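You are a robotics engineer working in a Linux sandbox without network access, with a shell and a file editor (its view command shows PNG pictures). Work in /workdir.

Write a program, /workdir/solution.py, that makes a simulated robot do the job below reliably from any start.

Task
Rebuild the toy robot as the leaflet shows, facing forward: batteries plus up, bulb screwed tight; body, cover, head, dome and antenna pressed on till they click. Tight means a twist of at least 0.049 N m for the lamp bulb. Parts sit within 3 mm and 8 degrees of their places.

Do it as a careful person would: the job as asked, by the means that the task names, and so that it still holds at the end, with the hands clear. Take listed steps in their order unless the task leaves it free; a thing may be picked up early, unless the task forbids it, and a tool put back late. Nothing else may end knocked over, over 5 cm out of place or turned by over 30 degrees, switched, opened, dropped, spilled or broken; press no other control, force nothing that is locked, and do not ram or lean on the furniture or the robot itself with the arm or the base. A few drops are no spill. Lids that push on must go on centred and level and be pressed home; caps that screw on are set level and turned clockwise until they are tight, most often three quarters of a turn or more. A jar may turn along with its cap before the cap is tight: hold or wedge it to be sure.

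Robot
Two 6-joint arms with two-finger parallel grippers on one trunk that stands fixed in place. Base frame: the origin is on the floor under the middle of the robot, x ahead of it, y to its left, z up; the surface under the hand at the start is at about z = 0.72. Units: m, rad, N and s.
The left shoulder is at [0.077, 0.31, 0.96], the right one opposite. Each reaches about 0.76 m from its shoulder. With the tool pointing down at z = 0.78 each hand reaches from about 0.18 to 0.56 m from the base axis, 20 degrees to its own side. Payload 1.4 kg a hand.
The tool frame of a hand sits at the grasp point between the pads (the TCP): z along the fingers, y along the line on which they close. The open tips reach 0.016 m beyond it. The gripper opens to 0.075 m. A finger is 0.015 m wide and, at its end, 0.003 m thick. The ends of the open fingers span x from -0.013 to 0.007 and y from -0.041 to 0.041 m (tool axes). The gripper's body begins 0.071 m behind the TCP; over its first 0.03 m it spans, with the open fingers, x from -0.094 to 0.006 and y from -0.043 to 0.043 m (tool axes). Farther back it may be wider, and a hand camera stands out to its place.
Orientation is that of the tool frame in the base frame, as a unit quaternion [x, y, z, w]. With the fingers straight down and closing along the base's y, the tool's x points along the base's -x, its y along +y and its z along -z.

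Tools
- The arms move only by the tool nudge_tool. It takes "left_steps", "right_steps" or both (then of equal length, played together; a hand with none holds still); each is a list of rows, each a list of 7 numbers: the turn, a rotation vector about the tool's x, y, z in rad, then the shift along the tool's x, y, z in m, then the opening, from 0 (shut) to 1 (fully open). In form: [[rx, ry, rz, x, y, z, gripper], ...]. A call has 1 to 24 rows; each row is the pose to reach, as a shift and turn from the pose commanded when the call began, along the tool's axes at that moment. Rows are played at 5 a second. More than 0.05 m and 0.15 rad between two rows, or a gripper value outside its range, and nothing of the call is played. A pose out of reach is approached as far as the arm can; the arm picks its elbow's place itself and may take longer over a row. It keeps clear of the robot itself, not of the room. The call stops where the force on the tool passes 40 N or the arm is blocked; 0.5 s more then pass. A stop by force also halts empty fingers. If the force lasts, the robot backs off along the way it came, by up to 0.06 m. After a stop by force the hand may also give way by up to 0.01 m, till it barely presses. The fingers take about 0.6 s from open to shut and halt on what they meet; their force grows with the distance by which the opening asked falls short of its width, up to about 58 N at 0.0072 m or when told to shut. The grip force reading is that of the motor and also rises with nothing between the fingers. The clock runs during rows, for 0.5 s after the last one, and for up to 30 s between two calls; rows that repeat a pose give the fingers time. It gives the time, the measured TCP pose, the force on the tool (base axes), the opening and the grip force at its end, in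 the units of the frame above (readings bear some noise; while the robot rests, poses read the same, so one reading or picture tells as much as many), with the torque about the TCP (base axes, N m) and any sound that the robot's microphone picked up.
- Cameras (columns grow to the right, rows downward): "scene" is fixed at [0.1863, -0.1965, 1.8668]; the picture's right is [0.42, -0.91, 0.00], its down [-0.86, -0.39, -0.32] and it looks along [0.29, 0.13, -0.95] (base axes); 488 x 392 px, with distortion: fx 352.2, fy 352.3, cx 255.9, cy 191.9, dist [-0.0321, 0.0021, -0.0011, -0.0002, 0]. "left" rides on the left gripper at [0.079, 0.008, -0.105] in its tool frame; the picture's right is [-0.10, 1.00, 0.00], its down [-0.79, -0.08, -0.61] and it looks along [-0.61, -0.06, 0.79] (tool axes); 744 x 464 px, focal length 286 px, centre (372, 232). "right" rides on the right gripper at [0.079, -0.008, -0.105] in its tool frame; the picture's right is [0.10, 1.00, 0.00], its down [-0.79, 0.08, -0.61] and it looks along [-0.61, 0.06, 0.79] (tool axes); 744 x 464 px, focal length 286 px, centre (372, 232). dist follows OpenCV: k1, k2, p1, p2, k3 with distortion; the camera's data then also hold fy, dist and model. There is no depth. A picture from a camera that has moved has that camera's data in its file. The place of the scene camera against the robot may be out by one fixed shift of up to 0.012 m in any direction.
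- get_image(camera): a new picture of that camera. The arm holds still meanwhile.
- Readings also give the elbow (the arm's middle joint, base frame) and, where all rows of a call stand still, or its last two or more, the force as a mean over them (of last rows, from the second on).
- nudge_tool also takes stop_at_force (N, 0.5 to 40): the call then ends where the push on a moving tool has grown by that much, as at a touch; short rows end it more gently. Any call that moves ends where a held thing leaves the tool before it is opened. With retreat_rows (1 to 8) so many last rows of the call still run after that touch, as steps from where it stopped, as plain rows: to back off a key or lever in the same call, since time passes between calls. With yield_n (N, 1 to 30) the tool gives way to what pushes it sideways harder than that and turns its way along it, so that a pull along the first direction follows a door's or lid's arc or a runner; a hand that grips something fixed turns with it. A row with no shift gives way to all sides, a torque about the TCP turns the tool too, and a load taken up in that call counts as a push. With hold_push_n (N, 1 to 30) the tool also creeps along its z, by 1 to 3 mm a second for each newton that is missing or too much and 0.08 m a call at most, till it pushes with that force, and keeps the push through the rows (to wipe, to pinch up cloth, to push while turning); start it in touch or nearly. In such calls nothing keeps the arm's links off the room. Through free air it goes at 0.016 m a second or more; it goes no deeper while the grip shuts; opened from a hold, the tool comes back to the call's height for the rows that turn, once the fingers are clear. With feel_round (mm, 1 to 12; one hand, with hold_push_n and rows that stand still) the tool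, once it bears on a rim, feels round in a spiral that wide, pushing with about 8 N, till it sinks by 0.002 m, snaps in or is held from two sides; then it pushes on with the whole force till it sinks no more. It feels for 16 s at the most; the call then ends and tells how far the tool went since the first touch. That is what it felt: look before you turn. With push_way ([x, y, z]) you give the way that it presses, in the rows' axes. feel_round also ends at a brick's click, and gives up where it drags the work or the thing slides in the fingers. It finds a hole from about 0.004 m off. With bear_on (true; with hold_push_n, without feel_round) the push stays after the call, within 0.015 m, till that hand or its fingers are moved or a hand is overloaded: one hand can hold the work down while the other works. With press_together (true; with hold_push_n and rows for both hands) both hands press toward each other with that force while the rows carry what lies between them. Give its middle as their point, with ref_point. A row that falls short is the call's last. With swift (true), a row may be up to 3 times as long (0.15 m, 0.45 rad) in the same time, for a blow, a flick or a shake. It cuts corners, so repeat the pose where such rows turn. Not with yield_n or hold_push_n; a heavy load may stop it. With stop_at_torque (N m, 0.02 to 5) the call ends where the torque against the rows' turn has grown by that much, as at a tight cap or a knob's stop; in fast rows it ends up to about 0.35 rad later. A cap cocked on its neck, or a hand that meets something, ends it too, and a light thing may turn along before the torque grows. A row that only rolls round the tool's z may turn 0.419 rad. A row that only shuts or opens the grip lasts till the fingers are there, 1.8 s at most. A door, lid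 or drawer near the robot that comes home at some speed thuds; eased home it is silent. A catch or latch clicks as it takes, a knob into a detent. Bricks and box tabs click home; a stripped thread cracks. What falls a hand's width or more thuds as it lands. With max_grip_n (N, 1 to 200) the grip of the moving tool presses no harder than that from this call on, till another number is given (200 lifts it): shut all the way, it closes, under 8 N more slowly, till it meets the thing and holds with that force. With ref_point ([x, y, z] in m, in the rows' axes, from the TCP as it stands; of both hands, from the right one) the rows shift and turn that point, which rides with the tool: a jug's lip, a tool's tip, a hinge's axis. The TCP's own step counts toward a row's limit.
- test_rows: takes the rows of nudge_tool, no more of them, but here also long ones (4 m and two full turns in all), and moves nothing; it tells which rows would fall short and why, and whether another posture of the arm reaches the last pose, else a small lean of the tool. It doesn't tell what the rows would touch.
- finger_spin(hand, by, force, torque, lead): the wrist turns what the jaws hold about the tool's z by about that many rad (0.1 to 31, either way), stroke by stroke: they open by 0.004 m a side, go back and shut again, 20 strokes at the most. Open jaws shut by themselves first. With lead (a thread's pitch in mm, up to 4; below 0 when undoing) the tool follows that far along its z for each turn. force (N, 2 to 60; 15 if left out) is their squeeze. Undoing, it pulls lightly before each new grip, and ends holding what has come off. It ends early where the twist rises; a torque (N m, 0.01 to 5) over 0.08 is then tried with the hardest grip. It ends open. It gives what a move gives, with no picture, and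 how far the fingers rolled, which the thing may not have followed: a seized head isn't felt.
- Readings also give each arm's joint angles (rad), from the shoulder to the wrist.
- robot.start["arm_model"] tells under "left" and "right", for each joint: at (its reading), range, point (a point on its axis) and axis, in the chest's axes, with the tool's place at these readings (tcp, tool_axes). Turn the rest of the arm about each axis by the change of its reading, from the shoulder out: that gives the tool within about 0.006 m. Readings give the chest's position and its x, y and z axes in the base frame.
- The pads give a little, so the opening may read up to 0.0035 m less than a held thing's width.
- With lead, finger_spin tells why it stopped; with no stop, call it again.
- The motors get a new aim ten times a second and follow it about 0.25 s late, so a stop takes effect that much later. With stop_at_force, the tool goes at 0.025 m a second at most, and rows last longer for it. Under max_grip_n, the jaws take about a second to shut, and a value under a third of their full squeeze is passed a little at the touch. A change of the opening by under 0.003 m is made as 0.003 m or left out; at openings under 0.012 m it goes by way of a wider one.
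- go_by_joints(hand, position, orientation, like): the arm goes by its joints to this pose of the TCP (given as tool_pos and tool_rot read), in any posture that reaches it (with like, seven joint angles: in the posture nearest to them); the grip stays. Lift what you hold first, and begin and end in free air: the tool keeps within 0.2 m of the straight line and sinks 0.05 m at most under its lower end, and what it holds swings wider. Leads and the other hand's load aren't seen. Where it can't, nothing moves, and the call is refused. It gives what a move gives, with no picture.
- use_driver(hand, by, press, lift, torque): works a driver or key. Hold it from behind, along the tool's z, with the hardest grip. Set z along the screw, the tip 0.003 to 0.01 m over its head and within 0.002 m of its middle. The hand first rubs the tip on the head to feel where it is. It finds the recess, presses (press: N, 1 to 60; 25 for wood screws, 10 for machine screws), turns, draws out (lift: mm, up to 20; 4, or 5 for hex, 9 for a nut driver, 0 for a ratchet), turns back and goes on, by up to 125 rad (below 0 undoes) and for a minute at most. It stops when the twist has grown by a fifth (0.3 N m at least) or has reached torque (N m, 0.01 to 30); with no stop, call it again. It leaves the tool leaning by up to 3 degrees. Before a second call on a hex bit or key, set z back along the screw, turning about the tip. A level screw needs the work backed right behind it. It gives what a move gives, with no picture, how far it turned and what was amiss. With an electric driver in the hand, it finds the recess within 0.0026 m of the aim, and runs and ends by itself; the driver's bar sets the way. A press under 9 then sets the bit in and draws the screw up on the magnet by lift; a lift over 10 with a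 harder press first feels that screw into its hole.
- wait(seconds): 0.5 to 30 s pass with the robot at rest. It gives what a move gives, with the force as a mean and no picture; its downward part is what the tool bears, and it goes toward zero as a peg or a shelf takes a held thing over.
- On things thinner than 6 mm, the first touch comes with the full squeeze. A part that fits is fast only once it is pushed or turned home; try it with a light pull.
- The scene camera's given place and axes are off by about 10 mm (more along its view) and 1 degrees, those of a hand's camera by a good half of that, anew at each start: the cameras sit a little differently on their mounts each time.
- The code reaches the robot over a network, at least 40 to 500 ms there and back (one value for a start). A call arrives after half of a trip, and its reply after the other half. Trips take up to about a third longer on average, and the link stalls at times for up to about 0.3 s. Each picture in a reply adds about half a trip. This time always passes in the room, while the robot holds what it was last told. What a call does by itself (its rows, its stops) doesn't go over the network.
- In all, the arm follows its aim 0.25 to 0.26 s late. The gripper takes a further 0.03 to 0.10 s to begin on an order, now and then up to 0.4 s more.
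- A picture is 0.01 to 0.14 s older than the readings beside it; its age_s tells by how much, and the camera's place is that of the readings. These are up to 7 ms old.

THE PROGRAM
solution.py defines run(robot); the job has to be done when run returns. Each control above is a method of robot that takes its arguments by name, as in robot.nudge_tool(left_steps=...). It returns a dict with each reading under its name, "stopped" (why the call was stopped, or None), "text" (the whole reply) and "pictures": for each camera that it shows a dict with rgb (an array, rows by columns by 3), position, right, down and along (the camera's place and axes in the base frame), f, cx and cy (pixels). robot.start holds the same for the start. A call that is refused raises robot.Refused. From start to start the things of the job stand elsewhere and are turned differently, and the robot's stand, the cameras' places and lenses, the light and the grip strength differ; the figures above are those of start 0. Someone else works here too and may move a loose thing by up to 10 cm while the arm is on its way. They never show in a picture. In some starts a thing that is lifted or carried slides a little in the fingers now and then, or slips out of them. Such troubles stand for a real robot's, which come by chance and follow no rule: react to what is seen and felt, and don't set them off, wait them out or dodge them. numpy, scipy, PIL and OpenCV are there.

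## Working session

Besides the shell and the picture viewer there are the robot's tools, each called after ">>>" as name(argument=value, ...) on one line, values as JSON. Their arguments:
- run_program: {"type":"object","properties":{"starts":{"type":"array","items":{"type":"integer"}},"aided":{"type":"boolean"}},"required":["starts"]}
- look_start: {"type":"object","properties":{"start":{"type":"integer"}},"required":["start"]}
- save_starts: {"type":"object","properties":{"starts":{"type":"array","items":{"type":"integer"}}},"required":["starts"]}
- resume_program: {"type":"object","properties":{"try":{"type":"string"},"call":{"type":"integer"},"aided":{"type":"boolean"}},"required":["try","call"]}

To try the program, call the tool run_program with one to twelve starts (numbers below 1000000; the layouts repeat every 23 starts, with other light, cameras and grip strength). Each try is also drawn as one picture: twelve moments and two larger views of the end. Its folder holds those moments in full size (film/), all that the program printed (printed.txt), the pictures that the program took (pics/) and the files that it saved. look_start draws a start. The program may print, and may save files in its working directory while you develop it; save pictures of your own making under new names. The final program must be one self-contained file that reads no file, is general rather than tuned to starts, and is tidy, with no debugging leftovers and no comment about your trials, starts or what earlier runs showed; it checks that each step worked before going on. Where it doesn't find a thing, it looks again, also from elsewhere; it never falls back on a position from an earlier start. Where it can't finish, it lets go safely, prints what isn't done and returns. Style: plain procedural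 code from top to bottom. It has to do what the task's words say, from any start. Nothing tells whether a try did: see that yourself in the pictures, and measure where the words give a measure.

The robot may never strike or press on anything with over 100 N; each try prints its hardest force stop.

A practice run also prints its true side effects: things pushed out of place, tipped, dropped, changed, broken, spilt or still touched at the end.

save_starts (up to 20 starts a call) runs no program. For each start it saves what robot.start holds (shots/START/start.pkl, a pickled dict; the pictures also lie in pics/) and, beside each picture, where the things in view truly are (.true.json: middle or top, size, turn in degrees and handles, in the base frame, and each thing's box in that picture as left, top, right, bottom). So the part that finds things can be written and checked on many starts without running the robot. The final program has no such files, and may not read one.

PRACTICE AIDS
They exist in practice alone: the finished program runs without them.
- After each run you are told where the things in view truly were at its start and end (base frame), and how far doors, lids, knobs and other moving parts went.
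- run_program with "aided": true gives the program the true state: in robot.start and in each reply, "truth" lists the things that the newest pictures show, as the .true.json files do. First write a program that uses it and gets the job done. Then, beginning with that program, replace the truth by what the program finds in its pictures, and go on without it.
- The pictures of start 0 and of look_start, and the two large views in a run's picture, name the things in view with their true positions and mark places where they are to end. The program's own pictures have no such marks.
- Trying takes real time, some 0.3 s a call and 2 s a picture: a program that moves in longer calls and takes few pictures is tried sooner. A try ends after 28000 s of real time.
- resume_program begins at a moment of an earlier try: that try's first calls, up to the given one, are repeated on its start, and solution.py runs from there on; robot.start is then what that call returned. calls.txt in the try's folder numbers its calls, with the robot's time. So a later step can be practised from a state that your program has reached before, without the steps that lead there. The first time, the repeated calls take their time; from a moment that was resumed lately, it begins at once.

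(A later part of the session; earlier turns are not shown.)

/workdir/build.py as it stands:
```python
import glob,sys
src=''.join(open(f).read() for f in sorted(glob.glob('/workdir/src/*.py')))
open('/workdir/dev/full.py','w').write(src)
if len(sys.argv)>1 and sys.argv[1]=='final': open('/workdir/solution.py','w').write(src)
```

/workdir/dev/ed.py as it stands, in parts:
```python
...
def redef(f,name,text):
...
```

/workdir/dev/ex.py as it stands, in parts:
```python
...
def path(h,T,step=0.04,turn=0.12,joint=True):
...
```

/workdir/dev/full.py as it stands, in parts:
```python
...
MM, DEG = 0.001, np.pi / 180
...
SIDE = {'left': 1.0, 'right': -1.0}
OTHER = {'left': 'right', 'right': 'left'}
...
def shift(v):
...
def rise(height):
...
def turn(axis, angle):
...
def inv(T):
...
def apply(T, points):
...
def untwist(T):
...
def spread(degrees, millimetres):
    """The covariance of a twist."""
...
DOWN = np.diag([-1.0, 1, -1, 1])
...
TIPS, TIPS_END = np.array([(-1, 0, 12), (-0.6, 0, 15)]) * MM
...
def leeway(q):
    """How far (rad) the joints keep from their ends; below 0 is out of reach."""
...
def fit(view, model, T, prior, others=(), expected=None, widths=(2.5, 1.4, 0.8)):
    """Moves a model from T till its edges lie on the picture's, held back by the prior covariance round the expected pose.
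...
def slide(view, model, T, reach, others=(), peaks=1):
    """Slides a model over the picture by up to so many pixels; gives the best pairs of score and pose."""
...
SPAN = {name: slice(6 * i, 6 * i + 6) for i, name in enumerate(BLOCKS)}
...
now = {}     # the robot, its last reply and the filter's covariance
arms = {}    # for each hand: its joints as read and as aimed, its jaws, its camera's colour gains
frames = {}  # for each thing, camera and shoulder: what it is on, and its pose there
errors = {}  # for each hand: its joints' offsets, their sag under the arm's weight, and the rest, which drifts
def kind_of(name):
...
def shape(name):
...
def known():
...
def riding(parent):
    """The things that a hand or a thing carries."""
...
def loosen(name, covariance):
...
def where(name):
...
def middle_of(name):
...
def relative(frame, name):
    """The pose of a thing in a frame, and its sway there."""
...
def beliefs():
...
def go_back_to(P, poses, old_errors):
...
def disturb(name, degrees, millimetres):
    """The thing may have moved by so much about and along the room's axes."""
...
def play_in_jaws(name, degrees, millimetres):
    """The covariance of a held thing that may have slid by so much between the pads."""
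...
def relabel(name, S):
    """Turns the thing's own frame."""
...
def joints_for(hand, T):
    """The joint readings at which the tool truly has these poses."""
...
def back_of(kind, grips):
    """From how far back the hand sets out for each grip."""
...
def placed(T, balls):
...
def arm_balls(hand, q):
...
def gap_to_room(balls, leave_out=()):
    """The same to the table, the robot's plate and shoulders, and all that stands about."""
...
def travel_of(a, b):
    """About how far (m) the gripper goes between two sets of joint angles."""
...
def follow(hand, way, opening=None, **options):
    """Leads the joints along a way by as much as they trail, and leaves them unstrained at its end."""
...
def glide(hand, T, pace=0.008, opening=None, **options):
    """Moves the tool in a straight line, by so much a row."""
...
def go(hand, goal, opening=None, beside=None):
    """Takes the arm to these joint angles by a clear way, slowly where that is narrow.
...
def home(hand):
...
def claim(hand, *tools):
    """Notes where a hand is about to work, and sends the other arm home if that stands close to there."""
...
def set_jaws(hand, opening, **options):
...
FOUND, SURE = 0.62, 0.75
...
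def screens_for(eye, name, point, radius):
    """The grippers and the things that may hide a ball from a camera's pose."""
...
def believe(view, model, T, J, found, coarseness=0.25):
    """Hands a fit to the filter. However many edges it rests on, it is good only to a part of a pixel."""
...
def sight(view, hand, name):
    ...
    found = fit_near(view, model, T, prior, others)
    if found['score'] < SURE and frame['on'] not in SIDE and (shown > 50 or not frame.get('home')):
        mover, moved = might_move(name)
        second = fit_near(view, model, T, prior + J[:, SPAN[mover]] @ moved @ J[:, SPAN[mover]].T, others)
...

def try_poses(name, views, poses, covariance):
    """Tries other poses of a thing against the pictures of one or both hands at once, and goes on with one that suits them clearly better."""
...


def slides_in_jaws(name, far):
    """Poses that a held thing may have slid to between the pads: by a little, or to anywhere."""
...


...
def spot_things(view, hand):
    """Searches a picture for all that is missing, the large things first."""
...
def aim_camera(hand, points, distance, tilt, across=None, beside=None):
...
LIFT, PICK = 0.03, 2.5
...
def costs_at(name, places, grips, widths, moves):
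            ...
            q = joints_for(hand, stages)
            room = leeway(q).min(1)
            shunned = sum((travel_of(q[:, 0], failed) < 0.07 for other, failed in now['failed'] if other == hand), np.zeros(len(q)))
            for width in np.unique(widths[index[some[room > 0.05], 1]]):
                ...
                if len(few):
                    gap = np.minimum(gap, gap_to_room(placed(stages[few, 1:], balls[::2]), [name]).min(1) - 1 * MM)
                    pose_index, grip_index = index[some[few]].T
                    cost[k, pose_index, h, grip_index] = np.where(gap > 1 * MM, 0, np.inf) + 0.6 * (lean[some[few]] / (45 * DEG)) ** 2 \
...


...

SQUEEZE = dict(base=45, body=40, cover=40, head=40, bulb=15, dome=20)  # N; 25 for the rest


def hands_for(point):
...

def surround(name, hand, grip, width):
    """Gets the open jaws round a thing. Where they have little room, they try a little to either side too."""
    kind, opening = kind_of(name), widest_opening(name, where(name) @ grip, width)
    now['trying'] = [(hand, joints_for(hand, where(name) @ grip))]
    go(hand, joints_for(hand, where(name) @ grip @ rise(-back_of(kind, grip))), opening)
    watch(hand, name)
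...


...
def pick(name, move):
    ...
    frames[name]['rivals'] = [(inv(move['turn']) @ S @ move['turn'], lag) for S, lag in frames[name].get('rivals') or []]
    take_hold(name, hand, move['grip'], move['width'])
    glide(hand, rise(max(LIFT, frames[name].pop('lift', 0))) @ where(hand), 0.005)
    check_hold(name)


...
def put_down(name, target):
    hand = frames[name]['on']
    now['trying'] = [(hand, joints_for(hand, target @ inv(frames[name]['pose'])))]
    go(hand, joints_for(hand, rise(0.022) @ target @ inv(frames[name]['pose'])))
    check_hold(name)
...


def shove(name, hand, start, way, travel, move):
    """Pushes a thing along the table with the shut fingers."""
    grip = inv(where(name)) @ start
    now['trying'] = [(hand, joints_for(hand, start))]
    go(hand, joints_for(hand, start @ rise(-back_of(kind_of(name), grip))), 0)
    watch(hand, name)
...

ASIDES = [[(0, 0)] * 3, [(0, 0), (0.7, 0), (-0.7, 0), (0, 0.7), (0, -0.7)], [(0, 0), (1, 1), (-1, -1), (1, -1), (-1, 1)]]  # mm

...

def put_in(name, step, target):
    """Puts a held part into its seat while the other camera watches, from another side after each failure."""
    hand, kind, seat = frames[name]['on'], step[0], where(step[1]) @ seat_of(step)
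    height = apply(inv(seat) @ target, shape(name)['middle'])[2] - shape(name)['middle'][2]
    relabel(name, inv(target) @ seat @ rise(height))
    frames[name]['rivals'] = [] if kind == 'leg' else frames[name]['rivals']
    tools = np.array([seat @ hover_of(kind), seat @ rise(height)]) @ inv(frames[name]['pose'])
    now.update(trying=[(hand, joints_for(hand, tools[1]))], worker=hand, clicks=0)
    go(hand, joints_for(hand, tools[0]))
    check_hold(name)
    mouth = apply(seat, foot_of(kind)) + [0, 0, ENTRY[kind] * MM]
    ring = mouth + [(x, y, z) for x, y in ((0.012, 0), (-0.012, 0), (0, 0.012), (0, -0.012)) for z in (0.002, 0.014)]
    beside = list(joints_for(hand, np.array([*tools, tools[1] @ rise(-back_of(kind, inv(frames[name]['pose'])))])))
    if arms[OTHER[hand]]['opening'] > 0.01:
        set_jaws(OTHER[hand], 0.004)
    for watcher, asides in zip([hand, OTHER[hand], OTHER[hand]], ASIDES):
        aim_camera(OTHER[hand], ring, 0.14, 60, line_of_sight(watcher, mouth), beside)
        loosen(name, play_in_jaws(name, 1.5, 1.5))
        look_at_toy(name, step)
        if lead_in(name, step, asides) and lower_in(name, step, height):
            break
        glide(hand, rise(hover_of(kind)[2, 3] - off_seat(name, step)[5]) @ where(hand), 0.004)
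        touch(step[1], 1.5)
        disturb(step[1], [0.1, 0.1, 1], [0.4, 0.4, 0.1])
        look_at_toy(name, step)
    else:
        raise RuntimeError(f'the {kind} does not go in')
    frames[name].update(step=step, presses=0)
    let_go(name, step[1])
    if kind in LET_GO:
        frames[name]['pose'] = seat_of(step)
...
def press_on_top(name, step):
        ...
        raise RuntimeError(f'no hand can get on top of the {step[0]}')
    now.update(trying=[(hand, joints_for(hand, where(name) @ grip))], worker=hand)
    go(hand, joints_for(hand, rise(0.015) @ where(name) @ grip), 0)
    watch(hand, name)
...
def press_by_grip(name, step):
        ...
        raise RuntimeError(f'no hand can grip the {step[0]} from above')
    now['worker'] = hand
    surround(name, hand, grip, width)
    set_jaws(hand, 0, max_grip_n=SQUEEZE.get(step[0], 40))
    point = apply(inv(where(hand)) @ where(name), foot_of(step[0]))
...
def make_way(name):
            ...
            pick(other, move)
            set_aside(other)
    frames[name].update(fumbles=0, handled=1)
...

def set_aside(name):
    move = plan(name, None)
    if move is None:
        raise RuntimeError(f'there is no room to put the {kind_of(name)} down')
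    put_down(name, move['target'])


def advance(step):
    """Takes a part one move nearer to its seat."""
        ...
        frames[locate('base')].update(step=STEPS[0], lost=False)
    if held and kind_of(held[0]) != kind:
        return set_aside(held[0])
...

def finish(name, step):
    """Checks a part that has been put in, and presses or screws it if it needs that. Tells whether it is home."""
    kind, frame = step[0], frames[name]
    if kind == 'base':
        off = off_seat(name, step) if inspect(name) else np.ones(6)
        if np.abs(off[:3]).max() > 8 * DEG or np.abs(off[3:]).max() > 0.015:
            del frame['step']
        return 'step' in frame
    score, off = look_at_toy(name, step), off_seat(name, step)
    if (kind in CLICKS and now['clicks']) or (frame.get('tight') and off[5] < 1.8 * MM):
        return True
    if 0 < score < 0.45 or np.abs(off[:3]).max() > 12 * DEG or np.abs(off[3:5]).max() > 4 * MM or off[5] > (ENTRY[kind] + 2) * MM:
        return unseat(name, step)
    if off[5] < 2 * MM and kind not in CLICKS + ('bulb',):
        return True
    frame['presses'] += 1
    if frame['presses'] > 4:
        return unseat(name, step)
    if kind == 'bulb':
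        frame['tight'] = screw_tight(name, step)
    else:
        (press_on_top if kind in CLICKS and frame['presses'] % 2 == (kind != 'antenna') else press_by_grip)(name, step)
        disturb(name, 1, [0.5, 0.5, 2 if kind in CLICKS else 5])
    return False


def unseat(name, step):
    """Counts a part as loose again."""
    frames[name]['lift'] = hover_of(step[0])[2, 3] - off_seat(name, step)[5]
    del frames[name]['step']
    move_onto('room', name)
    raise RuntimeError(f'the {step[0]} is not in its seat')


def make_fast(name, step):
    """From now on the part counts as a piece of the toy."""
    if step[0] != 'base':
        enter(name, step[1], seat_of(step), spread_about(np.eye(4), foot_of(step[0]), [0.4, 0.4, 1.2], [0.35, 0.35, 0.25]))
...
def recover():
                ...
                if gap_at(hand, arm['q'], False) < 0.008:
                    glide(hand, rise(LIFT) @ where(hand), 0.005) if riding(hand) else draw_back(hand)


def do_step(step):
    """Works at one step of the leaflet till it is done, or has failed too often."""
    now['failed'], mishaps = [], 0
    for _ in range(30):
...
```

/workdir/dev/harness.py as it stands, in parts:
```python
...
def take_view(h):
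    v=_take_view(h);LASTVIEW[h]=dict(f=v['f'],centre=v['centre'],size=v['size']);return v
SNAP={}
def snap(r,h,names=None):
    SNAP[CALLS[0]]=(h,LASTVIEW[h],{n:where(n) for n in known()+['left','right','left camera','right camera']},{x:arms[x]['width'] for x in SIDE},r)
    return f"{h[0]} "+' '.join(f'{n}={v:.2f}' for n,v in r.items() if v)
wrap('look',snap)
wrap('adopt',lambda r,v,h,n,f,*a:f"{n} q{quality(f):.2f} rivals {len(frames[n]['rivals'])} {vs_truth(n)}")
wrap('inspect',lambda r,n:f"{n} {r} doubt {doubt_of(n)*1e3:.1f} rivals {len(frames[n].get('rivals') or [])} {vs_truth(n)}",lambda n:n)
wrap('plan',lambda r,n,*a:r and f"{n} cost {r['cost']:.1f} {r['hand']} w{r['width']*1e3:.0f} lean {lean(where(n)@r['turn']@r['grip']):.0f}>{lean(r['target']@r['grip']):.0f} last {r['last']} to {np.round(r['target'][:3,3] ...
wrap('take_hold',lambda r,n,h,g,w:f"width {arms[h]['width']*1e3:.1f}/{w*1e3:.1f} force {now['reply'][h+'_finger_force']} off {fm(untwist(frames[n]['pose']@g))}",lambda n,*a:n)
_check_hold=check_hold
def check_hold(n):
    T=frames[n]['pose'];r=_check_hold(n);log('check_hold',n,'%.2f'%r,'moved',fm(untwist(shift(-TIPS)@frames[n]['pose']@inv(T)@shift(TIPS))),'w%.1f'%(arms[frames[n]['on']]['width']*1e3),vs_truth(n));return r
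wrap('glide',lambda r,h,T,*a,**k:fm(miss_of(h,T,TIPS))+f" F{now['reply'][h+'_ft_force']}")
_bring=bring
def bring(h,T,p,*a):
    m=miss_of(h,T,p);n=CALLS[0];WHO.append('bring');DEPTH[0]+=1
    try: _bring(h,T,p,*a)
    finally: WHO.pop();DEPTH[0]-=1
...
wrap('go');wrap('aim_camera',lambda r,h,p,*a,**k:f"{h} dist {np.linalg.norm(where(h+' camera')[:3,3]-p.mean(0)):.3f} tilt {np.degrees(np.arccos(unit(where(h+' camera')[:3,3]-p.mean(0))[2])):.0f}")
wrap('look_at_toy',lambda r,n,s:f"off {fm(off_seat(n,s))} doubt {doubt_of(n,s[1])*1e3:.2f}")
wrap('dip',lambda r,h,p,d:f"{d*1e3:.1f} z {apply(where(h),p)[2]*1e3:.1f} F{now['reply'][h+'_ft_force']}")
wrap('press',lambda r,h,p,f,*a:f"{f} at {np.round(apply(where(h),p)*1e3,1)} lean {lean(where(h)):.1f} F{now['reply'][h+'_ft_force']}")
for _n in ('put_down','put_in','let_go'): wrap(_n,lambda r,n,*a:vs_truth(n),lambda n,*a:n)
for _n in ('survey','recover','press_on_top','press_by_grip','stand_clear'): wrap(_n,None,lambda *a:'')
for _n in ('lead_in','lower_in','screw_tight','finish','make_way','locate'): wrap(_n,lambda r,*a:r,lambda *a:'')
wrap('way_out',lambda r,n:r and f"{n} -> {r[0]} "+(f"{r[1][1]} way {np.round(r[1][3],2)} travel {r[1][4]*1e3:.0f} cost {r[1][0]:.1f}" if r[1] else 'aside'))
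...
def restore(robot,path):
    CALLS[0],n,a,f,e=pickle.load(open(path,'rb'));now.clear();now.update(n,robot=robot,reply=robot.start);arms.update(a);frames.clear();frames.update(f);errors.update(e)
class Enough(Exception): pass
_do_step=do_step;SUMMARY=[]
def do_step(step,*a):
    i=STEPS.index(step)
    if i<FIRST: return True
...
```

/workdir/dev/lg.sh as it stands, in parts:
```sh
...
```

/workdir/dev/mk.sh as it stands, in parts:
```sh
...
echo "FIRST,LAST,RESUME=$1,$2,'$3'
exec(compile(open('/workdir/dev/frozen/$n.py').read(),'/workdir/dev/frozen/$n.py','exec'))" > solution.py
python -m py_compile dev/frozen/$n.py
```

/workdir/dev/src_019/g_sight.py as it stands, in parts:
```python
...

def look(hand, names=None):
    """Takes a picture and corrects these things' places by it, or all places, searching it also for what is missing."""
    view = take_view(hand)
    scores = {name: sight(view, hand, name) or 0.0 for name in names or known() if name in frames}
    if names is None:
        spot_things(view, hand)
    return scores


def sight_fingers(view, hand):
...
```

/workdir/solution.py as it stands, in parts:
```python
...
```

```bash
cd /workdir && cat > tmp/e2.py <<'EOF'
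import sys;sys.path.insert(0,'/workdir/dev');from ed import *
redef('g','try_poses','''
def try_poses(name, views, poses):
    """Tries other poses of a thing against the pictures of one or both hands at once, and goes on with one that suits them clearly better."""
    model, before, results = shape(name), beliefs(), []
    screens = {hand: screens_for(where(hand + ' camera'), name, middle_of(name), 2.5 * model['radius']) for hand in views}
    eyes = {hand: inv(where(hand + ' camera')) @ where(frames[name]['on']) for hand in views}
    rough = [sum(score for hand, view in views.items() for score, _ in slide(view, model, eyes[hand] @ T, 4, screens[hand])) for T in poses]
    for k in [None, *np.argsort(rough)[::-1][:4 + len(poses) // 150]]:
        go_back_to(*before)
        if k is not None:
            put(name, poses[k])
            loosen(name, play_in_jaws(name, 5, 2.5) if frames[name]['on'] in SIDE else spread(0.7, [0.4, 0.4, 1.5]))
        fits, P = {}, now['P'].copy()
        for widths in [(4, 2.5, 1.4)] * (k is not None) + [(2.5, 1.4, 0.8), (1.4, 0.8)]:
            now['P'] = P.copy()
            for hand, view in views.items():
                T, J = relative(hand + ' camera', name)
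                fits[hand] = fit(view, model, T, J @ now['P'] @ J.T + spread(0.1, 0.1), screens[hand], None, widths)
                if fits[hand]['shown']:
                    believe(view, model, T, J, fits[hand] | dict(score=SURE))
        score = sum(found['edges'] * found['shown'] for found in fits.values()) / (sum(found['shown'] for found in fits.values()) + 4)
        results.append((score + 0.05, before) if k is None else (score, (P, *beliefs()[1:])))
    go_back_to(*max(results, key=lambda result: result[0])[1])
''')
redef('g','slides_in_jaws','''
def other_poses(name, far):
    """Where a part may have got to, by a little or by much: between the pads if it is held, else along the way into its seat."""
    frame = frames[name]
    if frame['on'] not in SIDE:
        return seat_of(frame['step']) @ rise(np.arange(0, ENTRY[kind_of(name)] + 2 if far else 9, 2) * MM)
    points = [TIPS + (x, 0, z) for x in np.array([-3.5, 0, 3.5]) * MM for z in np.array([-3.5, 0, 3.5]) * MM]
    if far:
        skin = apply(frame['pose'], shape(name)['skin'][:, :3])
        faces = skin[np.abs(np.abs(skin[:, 1]) - frame['width'] / 2) < 2.5 * MM] * [1, 0, 1]
        points += list(np.unique(np.round(faces / 0.006), axis=0) * 0.006)
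    angles = np.arange(-180, 180, 12) if far else np.array([-7, 0, 7])
    return [shift(TIPS) @ R @ shift(-point) @ frame['pose'] for R in turn(1, angles * DEG) for point in points[::len(points) // 70 + 1]]


def sight_part(name, views, doubted=False):
    """Corrects the pose of a part that is held or has just been put in, searching ever wider if need be. Gives how well it showed at best."""
    for far in (None, False, True)[doubted:]:
        if far is not None:
            try_poses(name, views, other_poses(name, far))
        before = beliefs()
        scores = [score for hand, view in views.items() for score in [sight(view, hand, name)] if score is not None]
        if not scores or far or (min(scores) > 0.66 if far is None else max(scores) > 0.6):
            break
        go_back_to(*before)
    frames[name]['misses'] = int(max(scores, default=1) < 0.5)
    return max(scores, default=0.0)
''')
sub('g','''    if found['score'] < SURE and frame['on'] not in SIDE and (shown > 50 or not frame.get('home')):
''','''    if frame['on'] != 'room' and not frame.get('home'):
        found['score'] = found['edges']
    elif found['score'] < SURE and (shown > 50 or not frame.get('home')):
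''')
redef('g','look','''
def look(hand, names=None):
    """Takes a picture and corrects these things' places by it, or all places, and searches it for what is missing."""
    view = take_view(hand)
    scores = {name: sight(view, hand, name) or 0.0 for name in names or known() if name in frames}
    if names is None or 0 < scores[names[0]] < 0.45:
        spot_things(view, hand)
    return scores
''')
redef('d','enter','''
def put(name, T):
    """Gives a thing a pose that owes nothing to what was known of it."""
    frames[name]['pose'] = T
    now['P'][SPAN[name]] = now['P'][:, SPAN[name]] = 0


def enter(name, parent, T, covariance):
    frames.setdefault(name, dict(best=0, fumbles=0)).update(on=parent, misses=0, trust=0, resting=False)
    put(name, T)
    loosen(name, covariance)
''')
# ---- plan
sub('h','''            room = leeway(q).min(1)
''','''            room = np.minimum(leeway(q[:, 0]), leeway(q[:, 1:]).min(1) + 0.035)
''')
sub('h','''                    gap = np.minimum(gap, gap_to_room(placed(stages[few, 1:], balls[::2]), [name]).min(1) - 1 * MM)
''','''                    later = np.concatenate([placed(stages[few, 1:], balls[::2]), arm_balls(hand, q[few, 1:])], 2)
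                    gap = np.minimum(gap, gap_to_room(later, [name]).min(1) - 1 * MM)
''')
# ---- skills
sub('i','''    now['trying'] = [(hand, joints_for(hand, where(name) @ grip))]
    go(hand, joints_for(hand, where(name) @ grip @ rise(-back_of(kind, grip))), opening)''','''    claim(hand, where(name) @ grip, rise(-PRESSED * ('step' in frames[name] and kind != 'bulb')) @ where(name) @ grip)
    go(hand, joints_for(hand, where(name) @ grip @ rise(-back_of(kind, grip))), opening)''')
sub('i','''dome=20)  # N; 25 for the rest
''','''dome=20)  # N; 25 for the rest
PRESSED = 0.045  # how far below its place a hand is aimed when it presses hardest
''')
redef('i','check_hold','''
def sight_held(name, views, doubted=False):
    """Measures how a thing sits in the jaws. It must be there, and about as it was."""
    kind, before = kind_of(name), frames[name]['pose']
    if has_slipped(name):
        raise RuntimeError(f'the {kind} has slipped from the jaws')
    score = sight_part(name, views, doubted)
    if frames[name]['misses']:
        frames[name]['pose'] = before
        raise RuntimeError(f'the {kind} cannot be made out in the jaws')
    change = untwist(shift(-TIPS) @ frames[name]['pose'] @ inv(before) @ shift(TIPS))
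    if np.linalg.norm(change[:3]) > 22 * DEG or np.linalg.norm(change[3:]) > 0.012:
        raise RuntimeError(f'the {kind} sits another way in the jaws')
    return score


def check_hold(name):
    """Looks at a held thing afresh, for it may have slid."""
    hand = frames[name]['on']
    loosen(name, play_in_jaws(name, 2, 1.3))
    return sight_held(name, {hand: take_view(hand)})
''')
sub('i','''    take_hold(name, hand, move['grip'], move['width'])
    glide(hand, rise(max(LIFT, frames[name].pop('lift', 0))) @ where(hand), 0.005)
''','''    take_hold(name, hand, move['grip'], move['width'])
    frames[name]['taken'] = where(hand)
    glide(hand, rise(max(LIFT, frames[name].pop('lift', 0))) @ where(hand), 0.005)
''')
sub('i','''    now['trying'] = [(hand, joints_for(hand, target @ inv(frames[name]['pose'])))]
''','''    claim(hand, target @ inv(frames[name]['pose']))
''')
sub('i','''def shove(name, hand''','''def put_back(name):
    """Lets a held thing go where it was taken."""
    hand, tool = frames[name]['on'], frames[name]['taken']
    claim(hand, tool)
    go(hand, joints_for(hand, rise(LIFT) @ tool))
    bring(hand, rise(0.018) @ tool, TIPS, 2, 0.7, 3)
    glide(hand, tool, 0.003)
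    let_go(name)
    disturb(name, 8, 5)
    look(hand)


def shove(name, hand''')
sub('i','''    now['trying'] = [(hand, joints_for(hand, start))]
''','''    claim(hand, start, shift(way * travel) @ start)
''')
redef('i','look_at_toy','''
def look_at_toy(name, step, doubted=False):
    """Both cameras look at the toy and a part for it, first the one that did not bring the part. Gives how well the part showed."""
    views = {hand: take_view(hand) for hand in (OTHER[now['worker']], now['worker'])}
    touch('base', 0.25)
    scores = [(other, sight(view, hand, other)) for hand, view in views.items() for other in known() if frames[other].get('home')]
    seen = [score for other, score in scores if score and kind_of(other) in ('base', 'body', 'cover', 'head')]
    if 0 < max(seen, default=0) < 0.45:
        frames['base']['lost'] = True
        raise RuntimeError('the toy is not where it was')
    if frames[name]['on'] not in SIDE:
        return sight_part(name, views, doubted)
    loosen(name, play_in_jaws(name, 0.3, 0.15))
    return sight_held(name, views, doubted)


def watch_from_aside(hand, step, watcher, beside):
    """Aims a camera at the mouth of a seat, across another camera's line of sight and clear of the other arm."""
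    mouth = apply(where(step[1]) @ seat_of(step), foot_of(step[0])) + [0, 0, ENTRY[step[0]] * MM]
    ring = mouth + [(x, y, z) for x, y in ((0.012, 0), (-0.012, 0), (0, 0.012), (0, -0.012)) for z in (0.002, 0.014)]
    if arms[hand]['opening'] > 0.01:
        set_jaws(hand, 0.004)
    aim_camera(hand, ring, 0.14, 60, line_of_sight(watcher, mouth), beside)
''')
redef('i','put_in','''
def put_in(name, step, target):
    """Puts a held part into its seat while the other camera watches, from another side after each failure."""
    hand, kind, seat = frames[name]['on'], step[0], where(step[1]) @ seat_of(step)
    height = apply(inv(seat) @ target, shape(name)['middle'])[2] - shape(name)['middle'][2]
    relabel(name, inv(target) @ seat @ rise(height))
    frames[name]['rivals'] = [] if kind == 'leg' else frames[name]['rivals']
    low, high = np.array([seat @ rise(height), seat @ hover_of(kind)]) @ inv(frames[name]['pose'])
    tools = [low, high, low @ rise(-back_of(kind, inv(frames[name]['pose'])))] + [rise(-PRESSED) @ low] * (kind in CLICKS)
    claim(hand, *tools)
    go(hand, joints_for(hand, high))
    check_hold(name)
    now['clicks'] = 0
    for watcher, asides in zip([hand, OTHER[hand], OTHER[hand]], ASIDES):
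        watch_from_aside(OTHER[hand], step, watcher, list(joints_for(hand, np.array(tools))))
        loosen(name, play_in_jaws(name, 1.5, 1.5))
        look_at_toy(name, step, True)
        if lead_in(name, step, asides) and lower_in(name, step, height):
            break
        glide(hand, rise(hover_of(kind)[2, 3] - off_seat(name, step)[5]) @ where(hand), 0.004)
        touch(step[1], 1.5)
        disturb(step[1], [0.1, 0.1, 1], [0.4, 0.4, 0.1])
        look_at_toy(name, step)
    else:
        raise RuntimeError(f'the {kind} does not go in')
    frames[name].update(step=step, presses=0, reviews=0)
    let_go(name, step[1])
    if kind in LET_GO:
        enter(name, step[1], seat_of(step), spread(0.7, [0.3, 0.3, 2]))
''')
sub('i','''    now.update(trying=[(hand, joints_for(hand, where(name) @ grip))], worker=hand)
''','''    claim(hand, where(name) @ grip, rise(-PRESSED) @ where(name) @ grip)
''')
sub('i','''    now['worker'] = hand
    surround(name, hand, grip, width)
    set_jaws(hand, 0, max_grip_n=SQUEEZE.get(step[0], 40))''','''    surround(name, hand, grip, width)
    set_jaws(hand, 0, max_grip_n=SQUEEZE.get(step[0], 40))''')
redef('i','screw_tight','''
def twist_bulb(hand, name, angle):
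    """Turns the bulb in the jaws clockwise. Tells whether its twist ended the stroke."""
    axis = shift(apply(where(hand), [apply(inv(where(hand)), middle_of(name))[0], 0, 0.008]))
    turns = [turn(2, -part) @ rise(-min(2 * part, 1) * MM) for part in np.linspace(0, angle, 17)[1:]]
    try:
        follow(hand, joints_for(hand, axis @ np.array(turns) @ inv(axis) @ where(hand)), stop_at_torque=TIGHT)
    except RuntimeError as stop:
        if 'torque' not in str(stop) and 'twist' not in str(stop):
            raise
        return True
    return False


def screw_tight(name, step):
    """Turns the bulb stroke by stroke, with a grip that slips before it can strip the thread, till it twice resists. Tells whether it did."""
    half, width = 0.9, 14.6 * MM
    rolls = where(name) @ turn(2, np.array([-half, half])) @ inv(where(name))
    cost, hand, grip = easiest(name, rise(0.027) @ turn(2, np.arange(0, 360, 15) * DEG) @ DOWN @ shift([1.5 * MM, 0, 0]), width, rolls)
    if cost == np.inf:
        raise RuntimeError('no hand can turn the bulb')
    claim(hand, *(rolls @ where(name) @ grip))
    surround(name, hand, turn(2, half) @ grip, width)
    opening, stops = arms[hand]['opening'], 0
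    for stroke in range(20):
        set_jaws(hand, 0, max_grip_n=12 + max(0, stroke - 13))
        if abs(arms[hand]['width'] - width) < 2.5 * MM:
            stops = (stops + 1) * twist_bulb(hand, name, 2 * half)
        set_jaws(hand, opening)
        disturb(name, 0.3, [0.2, 0.2, 0.7])
        if stops > 1:
            break
        reached = untwist(inv(where(name)) @ where(hand) @ inv(grip))[2]
        follow(hand, joints_for(hand, where(name) @ turn(2, np.linspace(reached, half, 15)[1:]) @ grip))
        look_at_toy(name, step)
        bring(hand, where(name) @ turn(2, half) @ grip, TIPS, 4, [1.2, 1.2, 1.5], 2)
    draw_back(hand)
    return stops > 1
''')
sub('i','''ASIDES = [''','''TIGHT = 0.07  # N m; well over the twist that makes the bulb tight
ASIDES = [''')
# ---- run
redef('j','set_aside','''
def set_aside(name):
    move = not frames[name]['misses'] and plan(name, None)
    if move:
        put_down(name, move['target'])
    else:
        put_back(name)
''')
sub('j','''    if held and kind_of(held[0]) != kind:''','''    if held and (kind_of(held[0]) != kind or frames[held[0]]['misses']):''')
redef('j','finish','''
def finish(name, step):
    """Checks a part that has been put in, and presses or screws it if it needs that. Tells whether it is home."""
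    kind, frame = step[0], frames[name]
    if kind == 'base':
        off = off_seat(name, step) if inspect(name) else np.ones(6)
        if np.abs(off[:3]).max() > 8 * DEG or np.abs(off[3:]).max() > 0.015:
            del frame['step']
        return 'step' in frame
    look_at_toy(name, step, kind in LET_GO or frame['reviews'] > 0)
    off = off_seat(name, step)
    if (kind in CLICKS and now['clicks']) or (frame.get('tight') and off[5] < 2 * MM):
        return True
    astray = frame['misses'] or np.abs(off[:3]).max() > 12 * DEG or np.abs(off[3:5]).max() > 4 * MM or off[5] > (ENTRY[kind] + 2) * MM
    if kind not in CLICKS + ('bulb',) and off[5] < 2.2 * MM and not astray:
        return True
    if frame['reviews'] < (2 if astray else kind in LET_GO):
        return review(name, step)
    if astray or frame['presses'] > 3:
        return unseat(name, step)
    frame.update(presses=frame['presses'] + 1, reviews=0)
    if kind == 'bulb':
        frame['tight'] = screw_tight(name, step)
    else:
        (press_on_top if kind in CLICKS and frame['presses'] % 2 == (kind != 'antenna') else press_by_grip)(name, step)
        disturb(name, 1, [0.5, 0.5, 2 if kind in CLICKS else 5])
    return False


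def review(name, step):
    """Takes both cameras to new views of a part that does not seem to be in its seat."""
    frames[name]['reviews'] += 1
    for hand in (now['worker'], OTHER[now['worker']]):
        with contextlib.suppress(RuntimeError):
            watch_from_aside(hand, step, hand, [arms[OTHER[hand]]['q']])
    return False
''')
sub('j','''                    glide(hand, rise(LIFT) @ where(hand), 0.005) if riding(hand) else draw_back(hand)
''','''                    glide(hand, rise(LIFT) @ where(hand), 0.005) if riding(hand) else draw_back(hand)
    for hand in SIDE:
        with contextlib.suppress(*troubles()):
            if hand != now.get('worker') and travel_of(arms[hand]['q'], home(hand)) > 0.03:
                go(hand, home(hand), beside=[])
''')
EOF
python tmp/e2.py && python - <<'EOF'
import re
s=open('/workdir/dev/harness.py').read()
s=s.replace('''def snap(r,h,names=None):
    SNAP[CALLS[0]]=(h,LASTVIEW[h],{n:where(n) for n in known()+['left','right','left camera','right camera']},{x:arms[x]['width'] for x in SIDE},r)
''','''def snap(r,h,names=None):
    SNAP[LASTVIEW[h]['call']]=(h,LASTVIEW[h],{n:where(n) for n in known()+['left','right','left camera','right camera']},{x:arms[x]['width'] for x in SIDE},r)
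''').replace("size=v['size']);return v","size=v['size'],call=CALLS[0]);v['scores']={};return v")
s=s.replace("wrap('look',snap)\n","""wrap('look',snap)
_sight=sight
def sight(v,h,n):
    r=_sight(v,h,n);v['scores'][n]=r or 0;return r
_sight_part=sight_part
def sight_part(n,views,*a):
    r=_sight_part(n,views,*a)
    log('look:',' | '.join(snap(v['scores'],h) for h,v in views.items()));return r
_try_poses=try_poses
def try_poses(n,views,poses):
    T=frames[n]['pose'];_try_poses(n,views,poses);c=shift(shape(n)['middle'])
    if frames[n]['pose'] is not T: log('try_poses',n,len(poses),'moved',fm(untwist(inv(T@c)@frames[n]['pose']@c)))
""")
s=s.replace("wrap('look_at_toy',lambda r,n,s:f\"off {fm(off_seat(n,s))} doubt {doubt_of(n,s[1])*1e3:.2f}\")","wrap('look_at_toy',lambda r,n,s,*a:f\"off {fm(off_seat(n,s))} s{r:.2f} doubt {doubt_of(n,s[1])*1e3:.2f}\")")
s=s.replace("for _n in ('put_down','put_in','let_go')","wrap('twist_bulb',lambda r,h,n,a:f\"{r} T{now['reply'][h+'_wrist_torque']} grip {now['reply'][h+'_finger_force']} {vs_truth(n)}\")\nfor _n in ('put_down','put_in','let_go','put_back')")
s=s.replace("('survey','recover',","('survey','recover','review',")
s=s.replace("frames.clear();frames.update(f);errors.update(e)","""frames.clear();frames.update(f);errors.update(e)
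    for k in dict(trying=[],failed=[]): now.setdefault(k,[])
    for fr in frames.values():
        for k,v in dict(fumbles=0,resting=False,rivals=[],home='step' in fr).items(): fr.setdefault(k,v)
    for h in SIDE: arms[h].setdefault('drag',np.zeros((2,6)))""")
open('/workdir/dev/harness.py','w').write(s)
EOF
python build.py; python - <<'EOF'
import pickle
c,n,a,f,e=pickle.load(open('/workdir/runs/016_start10/state_11.pkl','rb'))
print(c,n.keys(),a['left'].keys());print({k:{x:(y if not hasattr(y,'shape') else '') for x,y in v.items() if x!='pose'} for k,v in f.items() if k in('base','head','bulb','dome','rack')})
EOF
bash dev/mk.sh 11 13 /workdir/runs/016_start10/state_11.pkl
```

```text
649 dict_keys(['P', 'clicks', 'failed', 'shop', 'trying']) dict_keys(['q', 'aim', 'opening', 'width', 'gain', 'bias', 'drag'])
{'base': {'on': 'room', 'misses': '', 'trust': '', 'best': '', 'rivals': None, 'resting': True, 'width': 0.0478, 'stop': True, 'step': ('base', 'room', (0, 0, 0), 0)}, 'rack': {'on': 'room', 'misses': '', 'trust': '', 'best': '', 'rivals': [], 'resting': True}, 'dome': {'on': 'room', 'misses': '', 'trust': '', 'best': '', 'rivals': [], 'resting': True}, 'bulb': {'on': 'room', 'misses': '', 'trust': '', 'best': '', 'rivals': []}, 'head': {'on': 'cover', 'misses': '', 'trust': '', 'best': '', 'rivals': None, 'resting': False, 'width': 0.0437, 'step': ('head', 'cover', (0, 0, 20), 0)}}
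```

>>> resume_program(try="016_start10", call=649, aided=true)

```text
start 10: the program ran to its end; ended at 1878 s after 290 calls; force stops 0; side effects: none; picture: runs/021_start10/film.png
truly, at the start (base frame, m): track base middle [0.517, -0.091, 0.767], turned -99.0 degrees; robot leg middle [0.643, 0.233, 0.761], turned -170.0 degrees; robot leg middle [0.554, 0.159, 0.761], turned -107.0 degrees; battery middle [0.484, 0.265, 0.744], turned 72.0 degrees; battery middle [0.528, 0.248, 0.744], turned -49.0 degrees; dial panel middle [0.49, 0.088, 0.754], turned -90.0 degrees; robot arm middle [0.62, -0.215, 0.779], turned -90.0 degrees; robot arm middle [0.62, -0.32, 0.779], turned -90.0 degrees; robot body middle [0.601, 0.049, 0.762], turned 139.0 degrees; shoulder cover middle [0.552, -0.25, 0.751], turned -90.0 degrees; robot head middle [0.57, -0.419, 0.741], turned 135.0 degrees; lamp bulb middle [0.487, -0.305, 0.742], turned -90.0 degrees; lamp dome middle [0.388, -0.21, 0.739], turned 42.0 degrees; antenna middle [0.456, -0.433, 0.726], turned 87.0 degrees; foam block middle [0.555, -0.28, 0.762], turned -90.0 degrees; foam block middle [0.555, 0.14, 0.728], turned -90.0 degrees
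truly, at the end (base frame, m): track base middle [0.337, -0.04, 0.767], turned -135.0 degrees; robot leg middle [0.351, -0.026, 0.775], turned 45.0 degrees; robot leg middle [0.323, -0.054, 0.775], turned -135.0 degrees; robot arm middle [0.379, 0.004, 0.864], turned 46.0 degrees; robot arm middle [0.294, -0.084, 0.864], turned -134.0 degrees; robot body middle [0.336, -0.04, 0.838], turned -134.0 degrees; shoulder cover middle [0.336, -0.04, 0.885], turned -134.0 degrees; robot head middle [0.337, -0.04, 0.912], turned -136.0 degrees; lamp dome middle [0.337, -0.04, 0.95], turned 104.0 degrees; antenna middle [0.337, -0.04, 0.985], turned -78.0 degrees; foam block middle [0.556, -0.281, 0.762], turned -90.0 degrees; foam block middle [0.555, 0.14, 0.728], turned -90.0 degrees; blue t-shirt middle [0.563, -0.671, 0.752], its own corners (two of the hem, then the upper outer ends) [[0.484, -0.675, 0.721], [0.556, -0.667, 0.721], [0.612, -0.769, 0.721], [0.508, -0.594, 0.721]], the middle of its top edge [0.647, -0.693, 0.725], 21% lying open
bul132 dom84 ant70 cpu146 mem222
```

```bash
cd /workdir; W=230 bash dev/lg.sh 021_start10 11 11 bring | tail -62
```

```text
[649] ======== STEP 11 ('bulb', 'head', (0, 0, 32), 0)
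[649] locate 
[652] inspect: bulb True doubt 2.4 rivals 0 est [472, -305, 742] y1 t0 true [488, -305, 742] y-90 t0
[652] locate: bulb
[652] plan: bulb cost 1.1 right w15 lean 0>0 last True to [ 0.32 -0.04  0.92] pad [-0.  1. 30.]
[660] take_hold: width 14.3/14.6 force 11.6 off [0.0 -0.1 0.0 -1.3 -0.0 0.0]
[662] check_hold bulb 0.75 moved [0.3 -1.6 0.1 -0.8 0.1 -0.5] w14.3 est [473, -304, 772] y75 t1 true [487, -305, 772] y-90 t1
[662] plan: bulb cost 0.7 right w14 lean 0>2 last True to [ 0.32 -0.04  0.92] pad [-0.  3. 29.]
[665] check_hold bulb 0.71 moved [0.1 -0.4 0.0 0.0 0.0 -0.1] w14.3 est [324, -39, 957] y-134 t0 true [338, -40, 957] y-134 t1
[670] off [0.1 -0.1 0.0 -1.0 1.3 21.1] s0.73 doubt 0.59
[675] off [-0.6 -0.0 0.0 -0.0 -0.6 11.1] s0.72 doubt 0.57
[680] dip: 9.2 z 926.3 F[-1.0, -1.0, -0.2]
[682] off [-0.7 -0.9 0.0 -0.0 0.1 4.2] s0.77 doubt 0.57
[682] lead_in: True
[682] lower_in 
[685] off [-0.3 0.5 0.0 0.1 -0.3 4.2] s0.77 doubt 0.60
[685] lower_in: True
[688] let_go: est [322, -39, 941] y-135 t1 true [336, -40, 941] y-134 t1
[688] finish 
[690] off [-0.7 0.1 0.0 0.1 -0.4 4.2] s0.77 doubt 0.63
[690] screw_tight 
[695] TEXT test_rows right hand would fall short: row 17, 18, 19, 20 (row 17: joint 6 at its end (1 is at the shoulder); short by 0.007 m and 2.635 rad; another posture of the arm reaches the last pose)
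[702] twist_bulb: False T[0.03, 0.03, 0.03] grip 12.6 est [322, -40, 941] y-135 t1 true [337, -40, 941] y-134 t0
[706] off [0.3 -0.1 0.0 0.1 0.2 3.6] s0.74 doubt 0.62
[710] twist_bulb: False T[-0.02, 0.06, 0.01] grip 11.4 est [322, -42, 940] y-135 t0 true [337, -40, 940] y123 t0
[714] off [0.5 -0.1 0.0 0.1 0.3 3.2] s0.70 doubt 0.69
[717] twist_bulb: False T[0.0, 0.04, 0.02] grip 12.0 est [322, -41, 940] y-135 t0 true [337, -40, 940] y21 t0
[721] off [0.7 -0.2 0.0 0.2 0.5 3.0] s0.74 doubt 0.73
[724] twist_bulb: False T[0.02, 0.03, 0.06] grip 13.8 est [322, -41, 940] y-135 t1 true [337, -40, 940] y-82 t0
[728] off [0.8 -0.3 0.0 0.1 0.5 2.6] s0.77 doubt 0.75
[730] twist_bulb: False T[0.04, 0.01, 0.06] grip 13.7 est [322, -41, 939] y-135 t1 true [337, -40, 939] y176 t0
[734] off [1.0 -0.4 0.0 0.2 0.6 2.3] s0.77 doubt 0.78
[737] twist_bulb: False T[0.07, 0.05, 0.05] grip 12.2 est [323, -41, 939] y-135 t1 true [337, -40, 939] y73 t0
[741] off [1.1 -0.5 0.0 0.3 0.7 1.9] s0.76 doubt 0.81
[743] twist_bulb: False T[0.03, 0.02, 0.05] grip 13.5 est [323, -41, 939] y-135 t1 true [337, -40, 938] y-29 t0
[747] off [1.2 -0.7 0.0 0.4 0.7 1.6] s0.74 doubt 0.84
[749] twist_bulb: False T[0.02, 0.0, 0.02] grip 13.4 est [323, -41, 938] y-135 t1 true [337, -40, 938] y-132 t0
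[753] off [1.3 -0.9 0.0 0.4 0.7 1.2] s0.79 doubt 0.84
[755] twist_bulb: False T[0.07, -0.02, 0.05] grip 11.9 est [322, -41, 938] y-135 t2 true [337, -40, 938] y126 t0
[759] off [1.4 -0.9 0.0 0.4 0.7 0.8] s0.76 doubt 0.85
[761] twist_bulb: False T[0.02, 0.01, 0.0] grip 13.3 est [322, -41, 937] y-135 t2 true [337, -40, 937] y23 t0
[765] off [1.4 -1.0 0.0 0.4 0.7 0.4] s0.77 doubt 0.86
[767] TEXT nudge_tool stopped in row 9 (right hand): the torque grew by the amount asked; the commanded pose is now the measured one
[768] twist_bulb: True T[0.04, -0.11, 0.0] grip 11.2 est [322, -41, 937] y-135 t2 true [337, -40, 937] y-80 t0
[772] off [1.4 -0.9 0.0 0.4 0.8 0.2] s0.76 doubt 0.88
[776] TEXT nudge_tool stopped in row 3 (right hand): the torque grew by the amount asked; the commanded pose is now the measured one
[777] twist_bulb: True T[0.03, -0.03, -0.02] grip 13.6 est [322, -40, 937] y-139 t2 true [337, -40, 937] y-134 t0
[779] screw_tight: True
[779] finish: False
[779] finish 
[781] off [1.3 -0.9 0.0 0.3 0.6 0.2] s0.65 doubt 1.03
[781] finish: True
[781] ======== STEP 12 ('dome', 'head', (0, 0, 40), 0)
```

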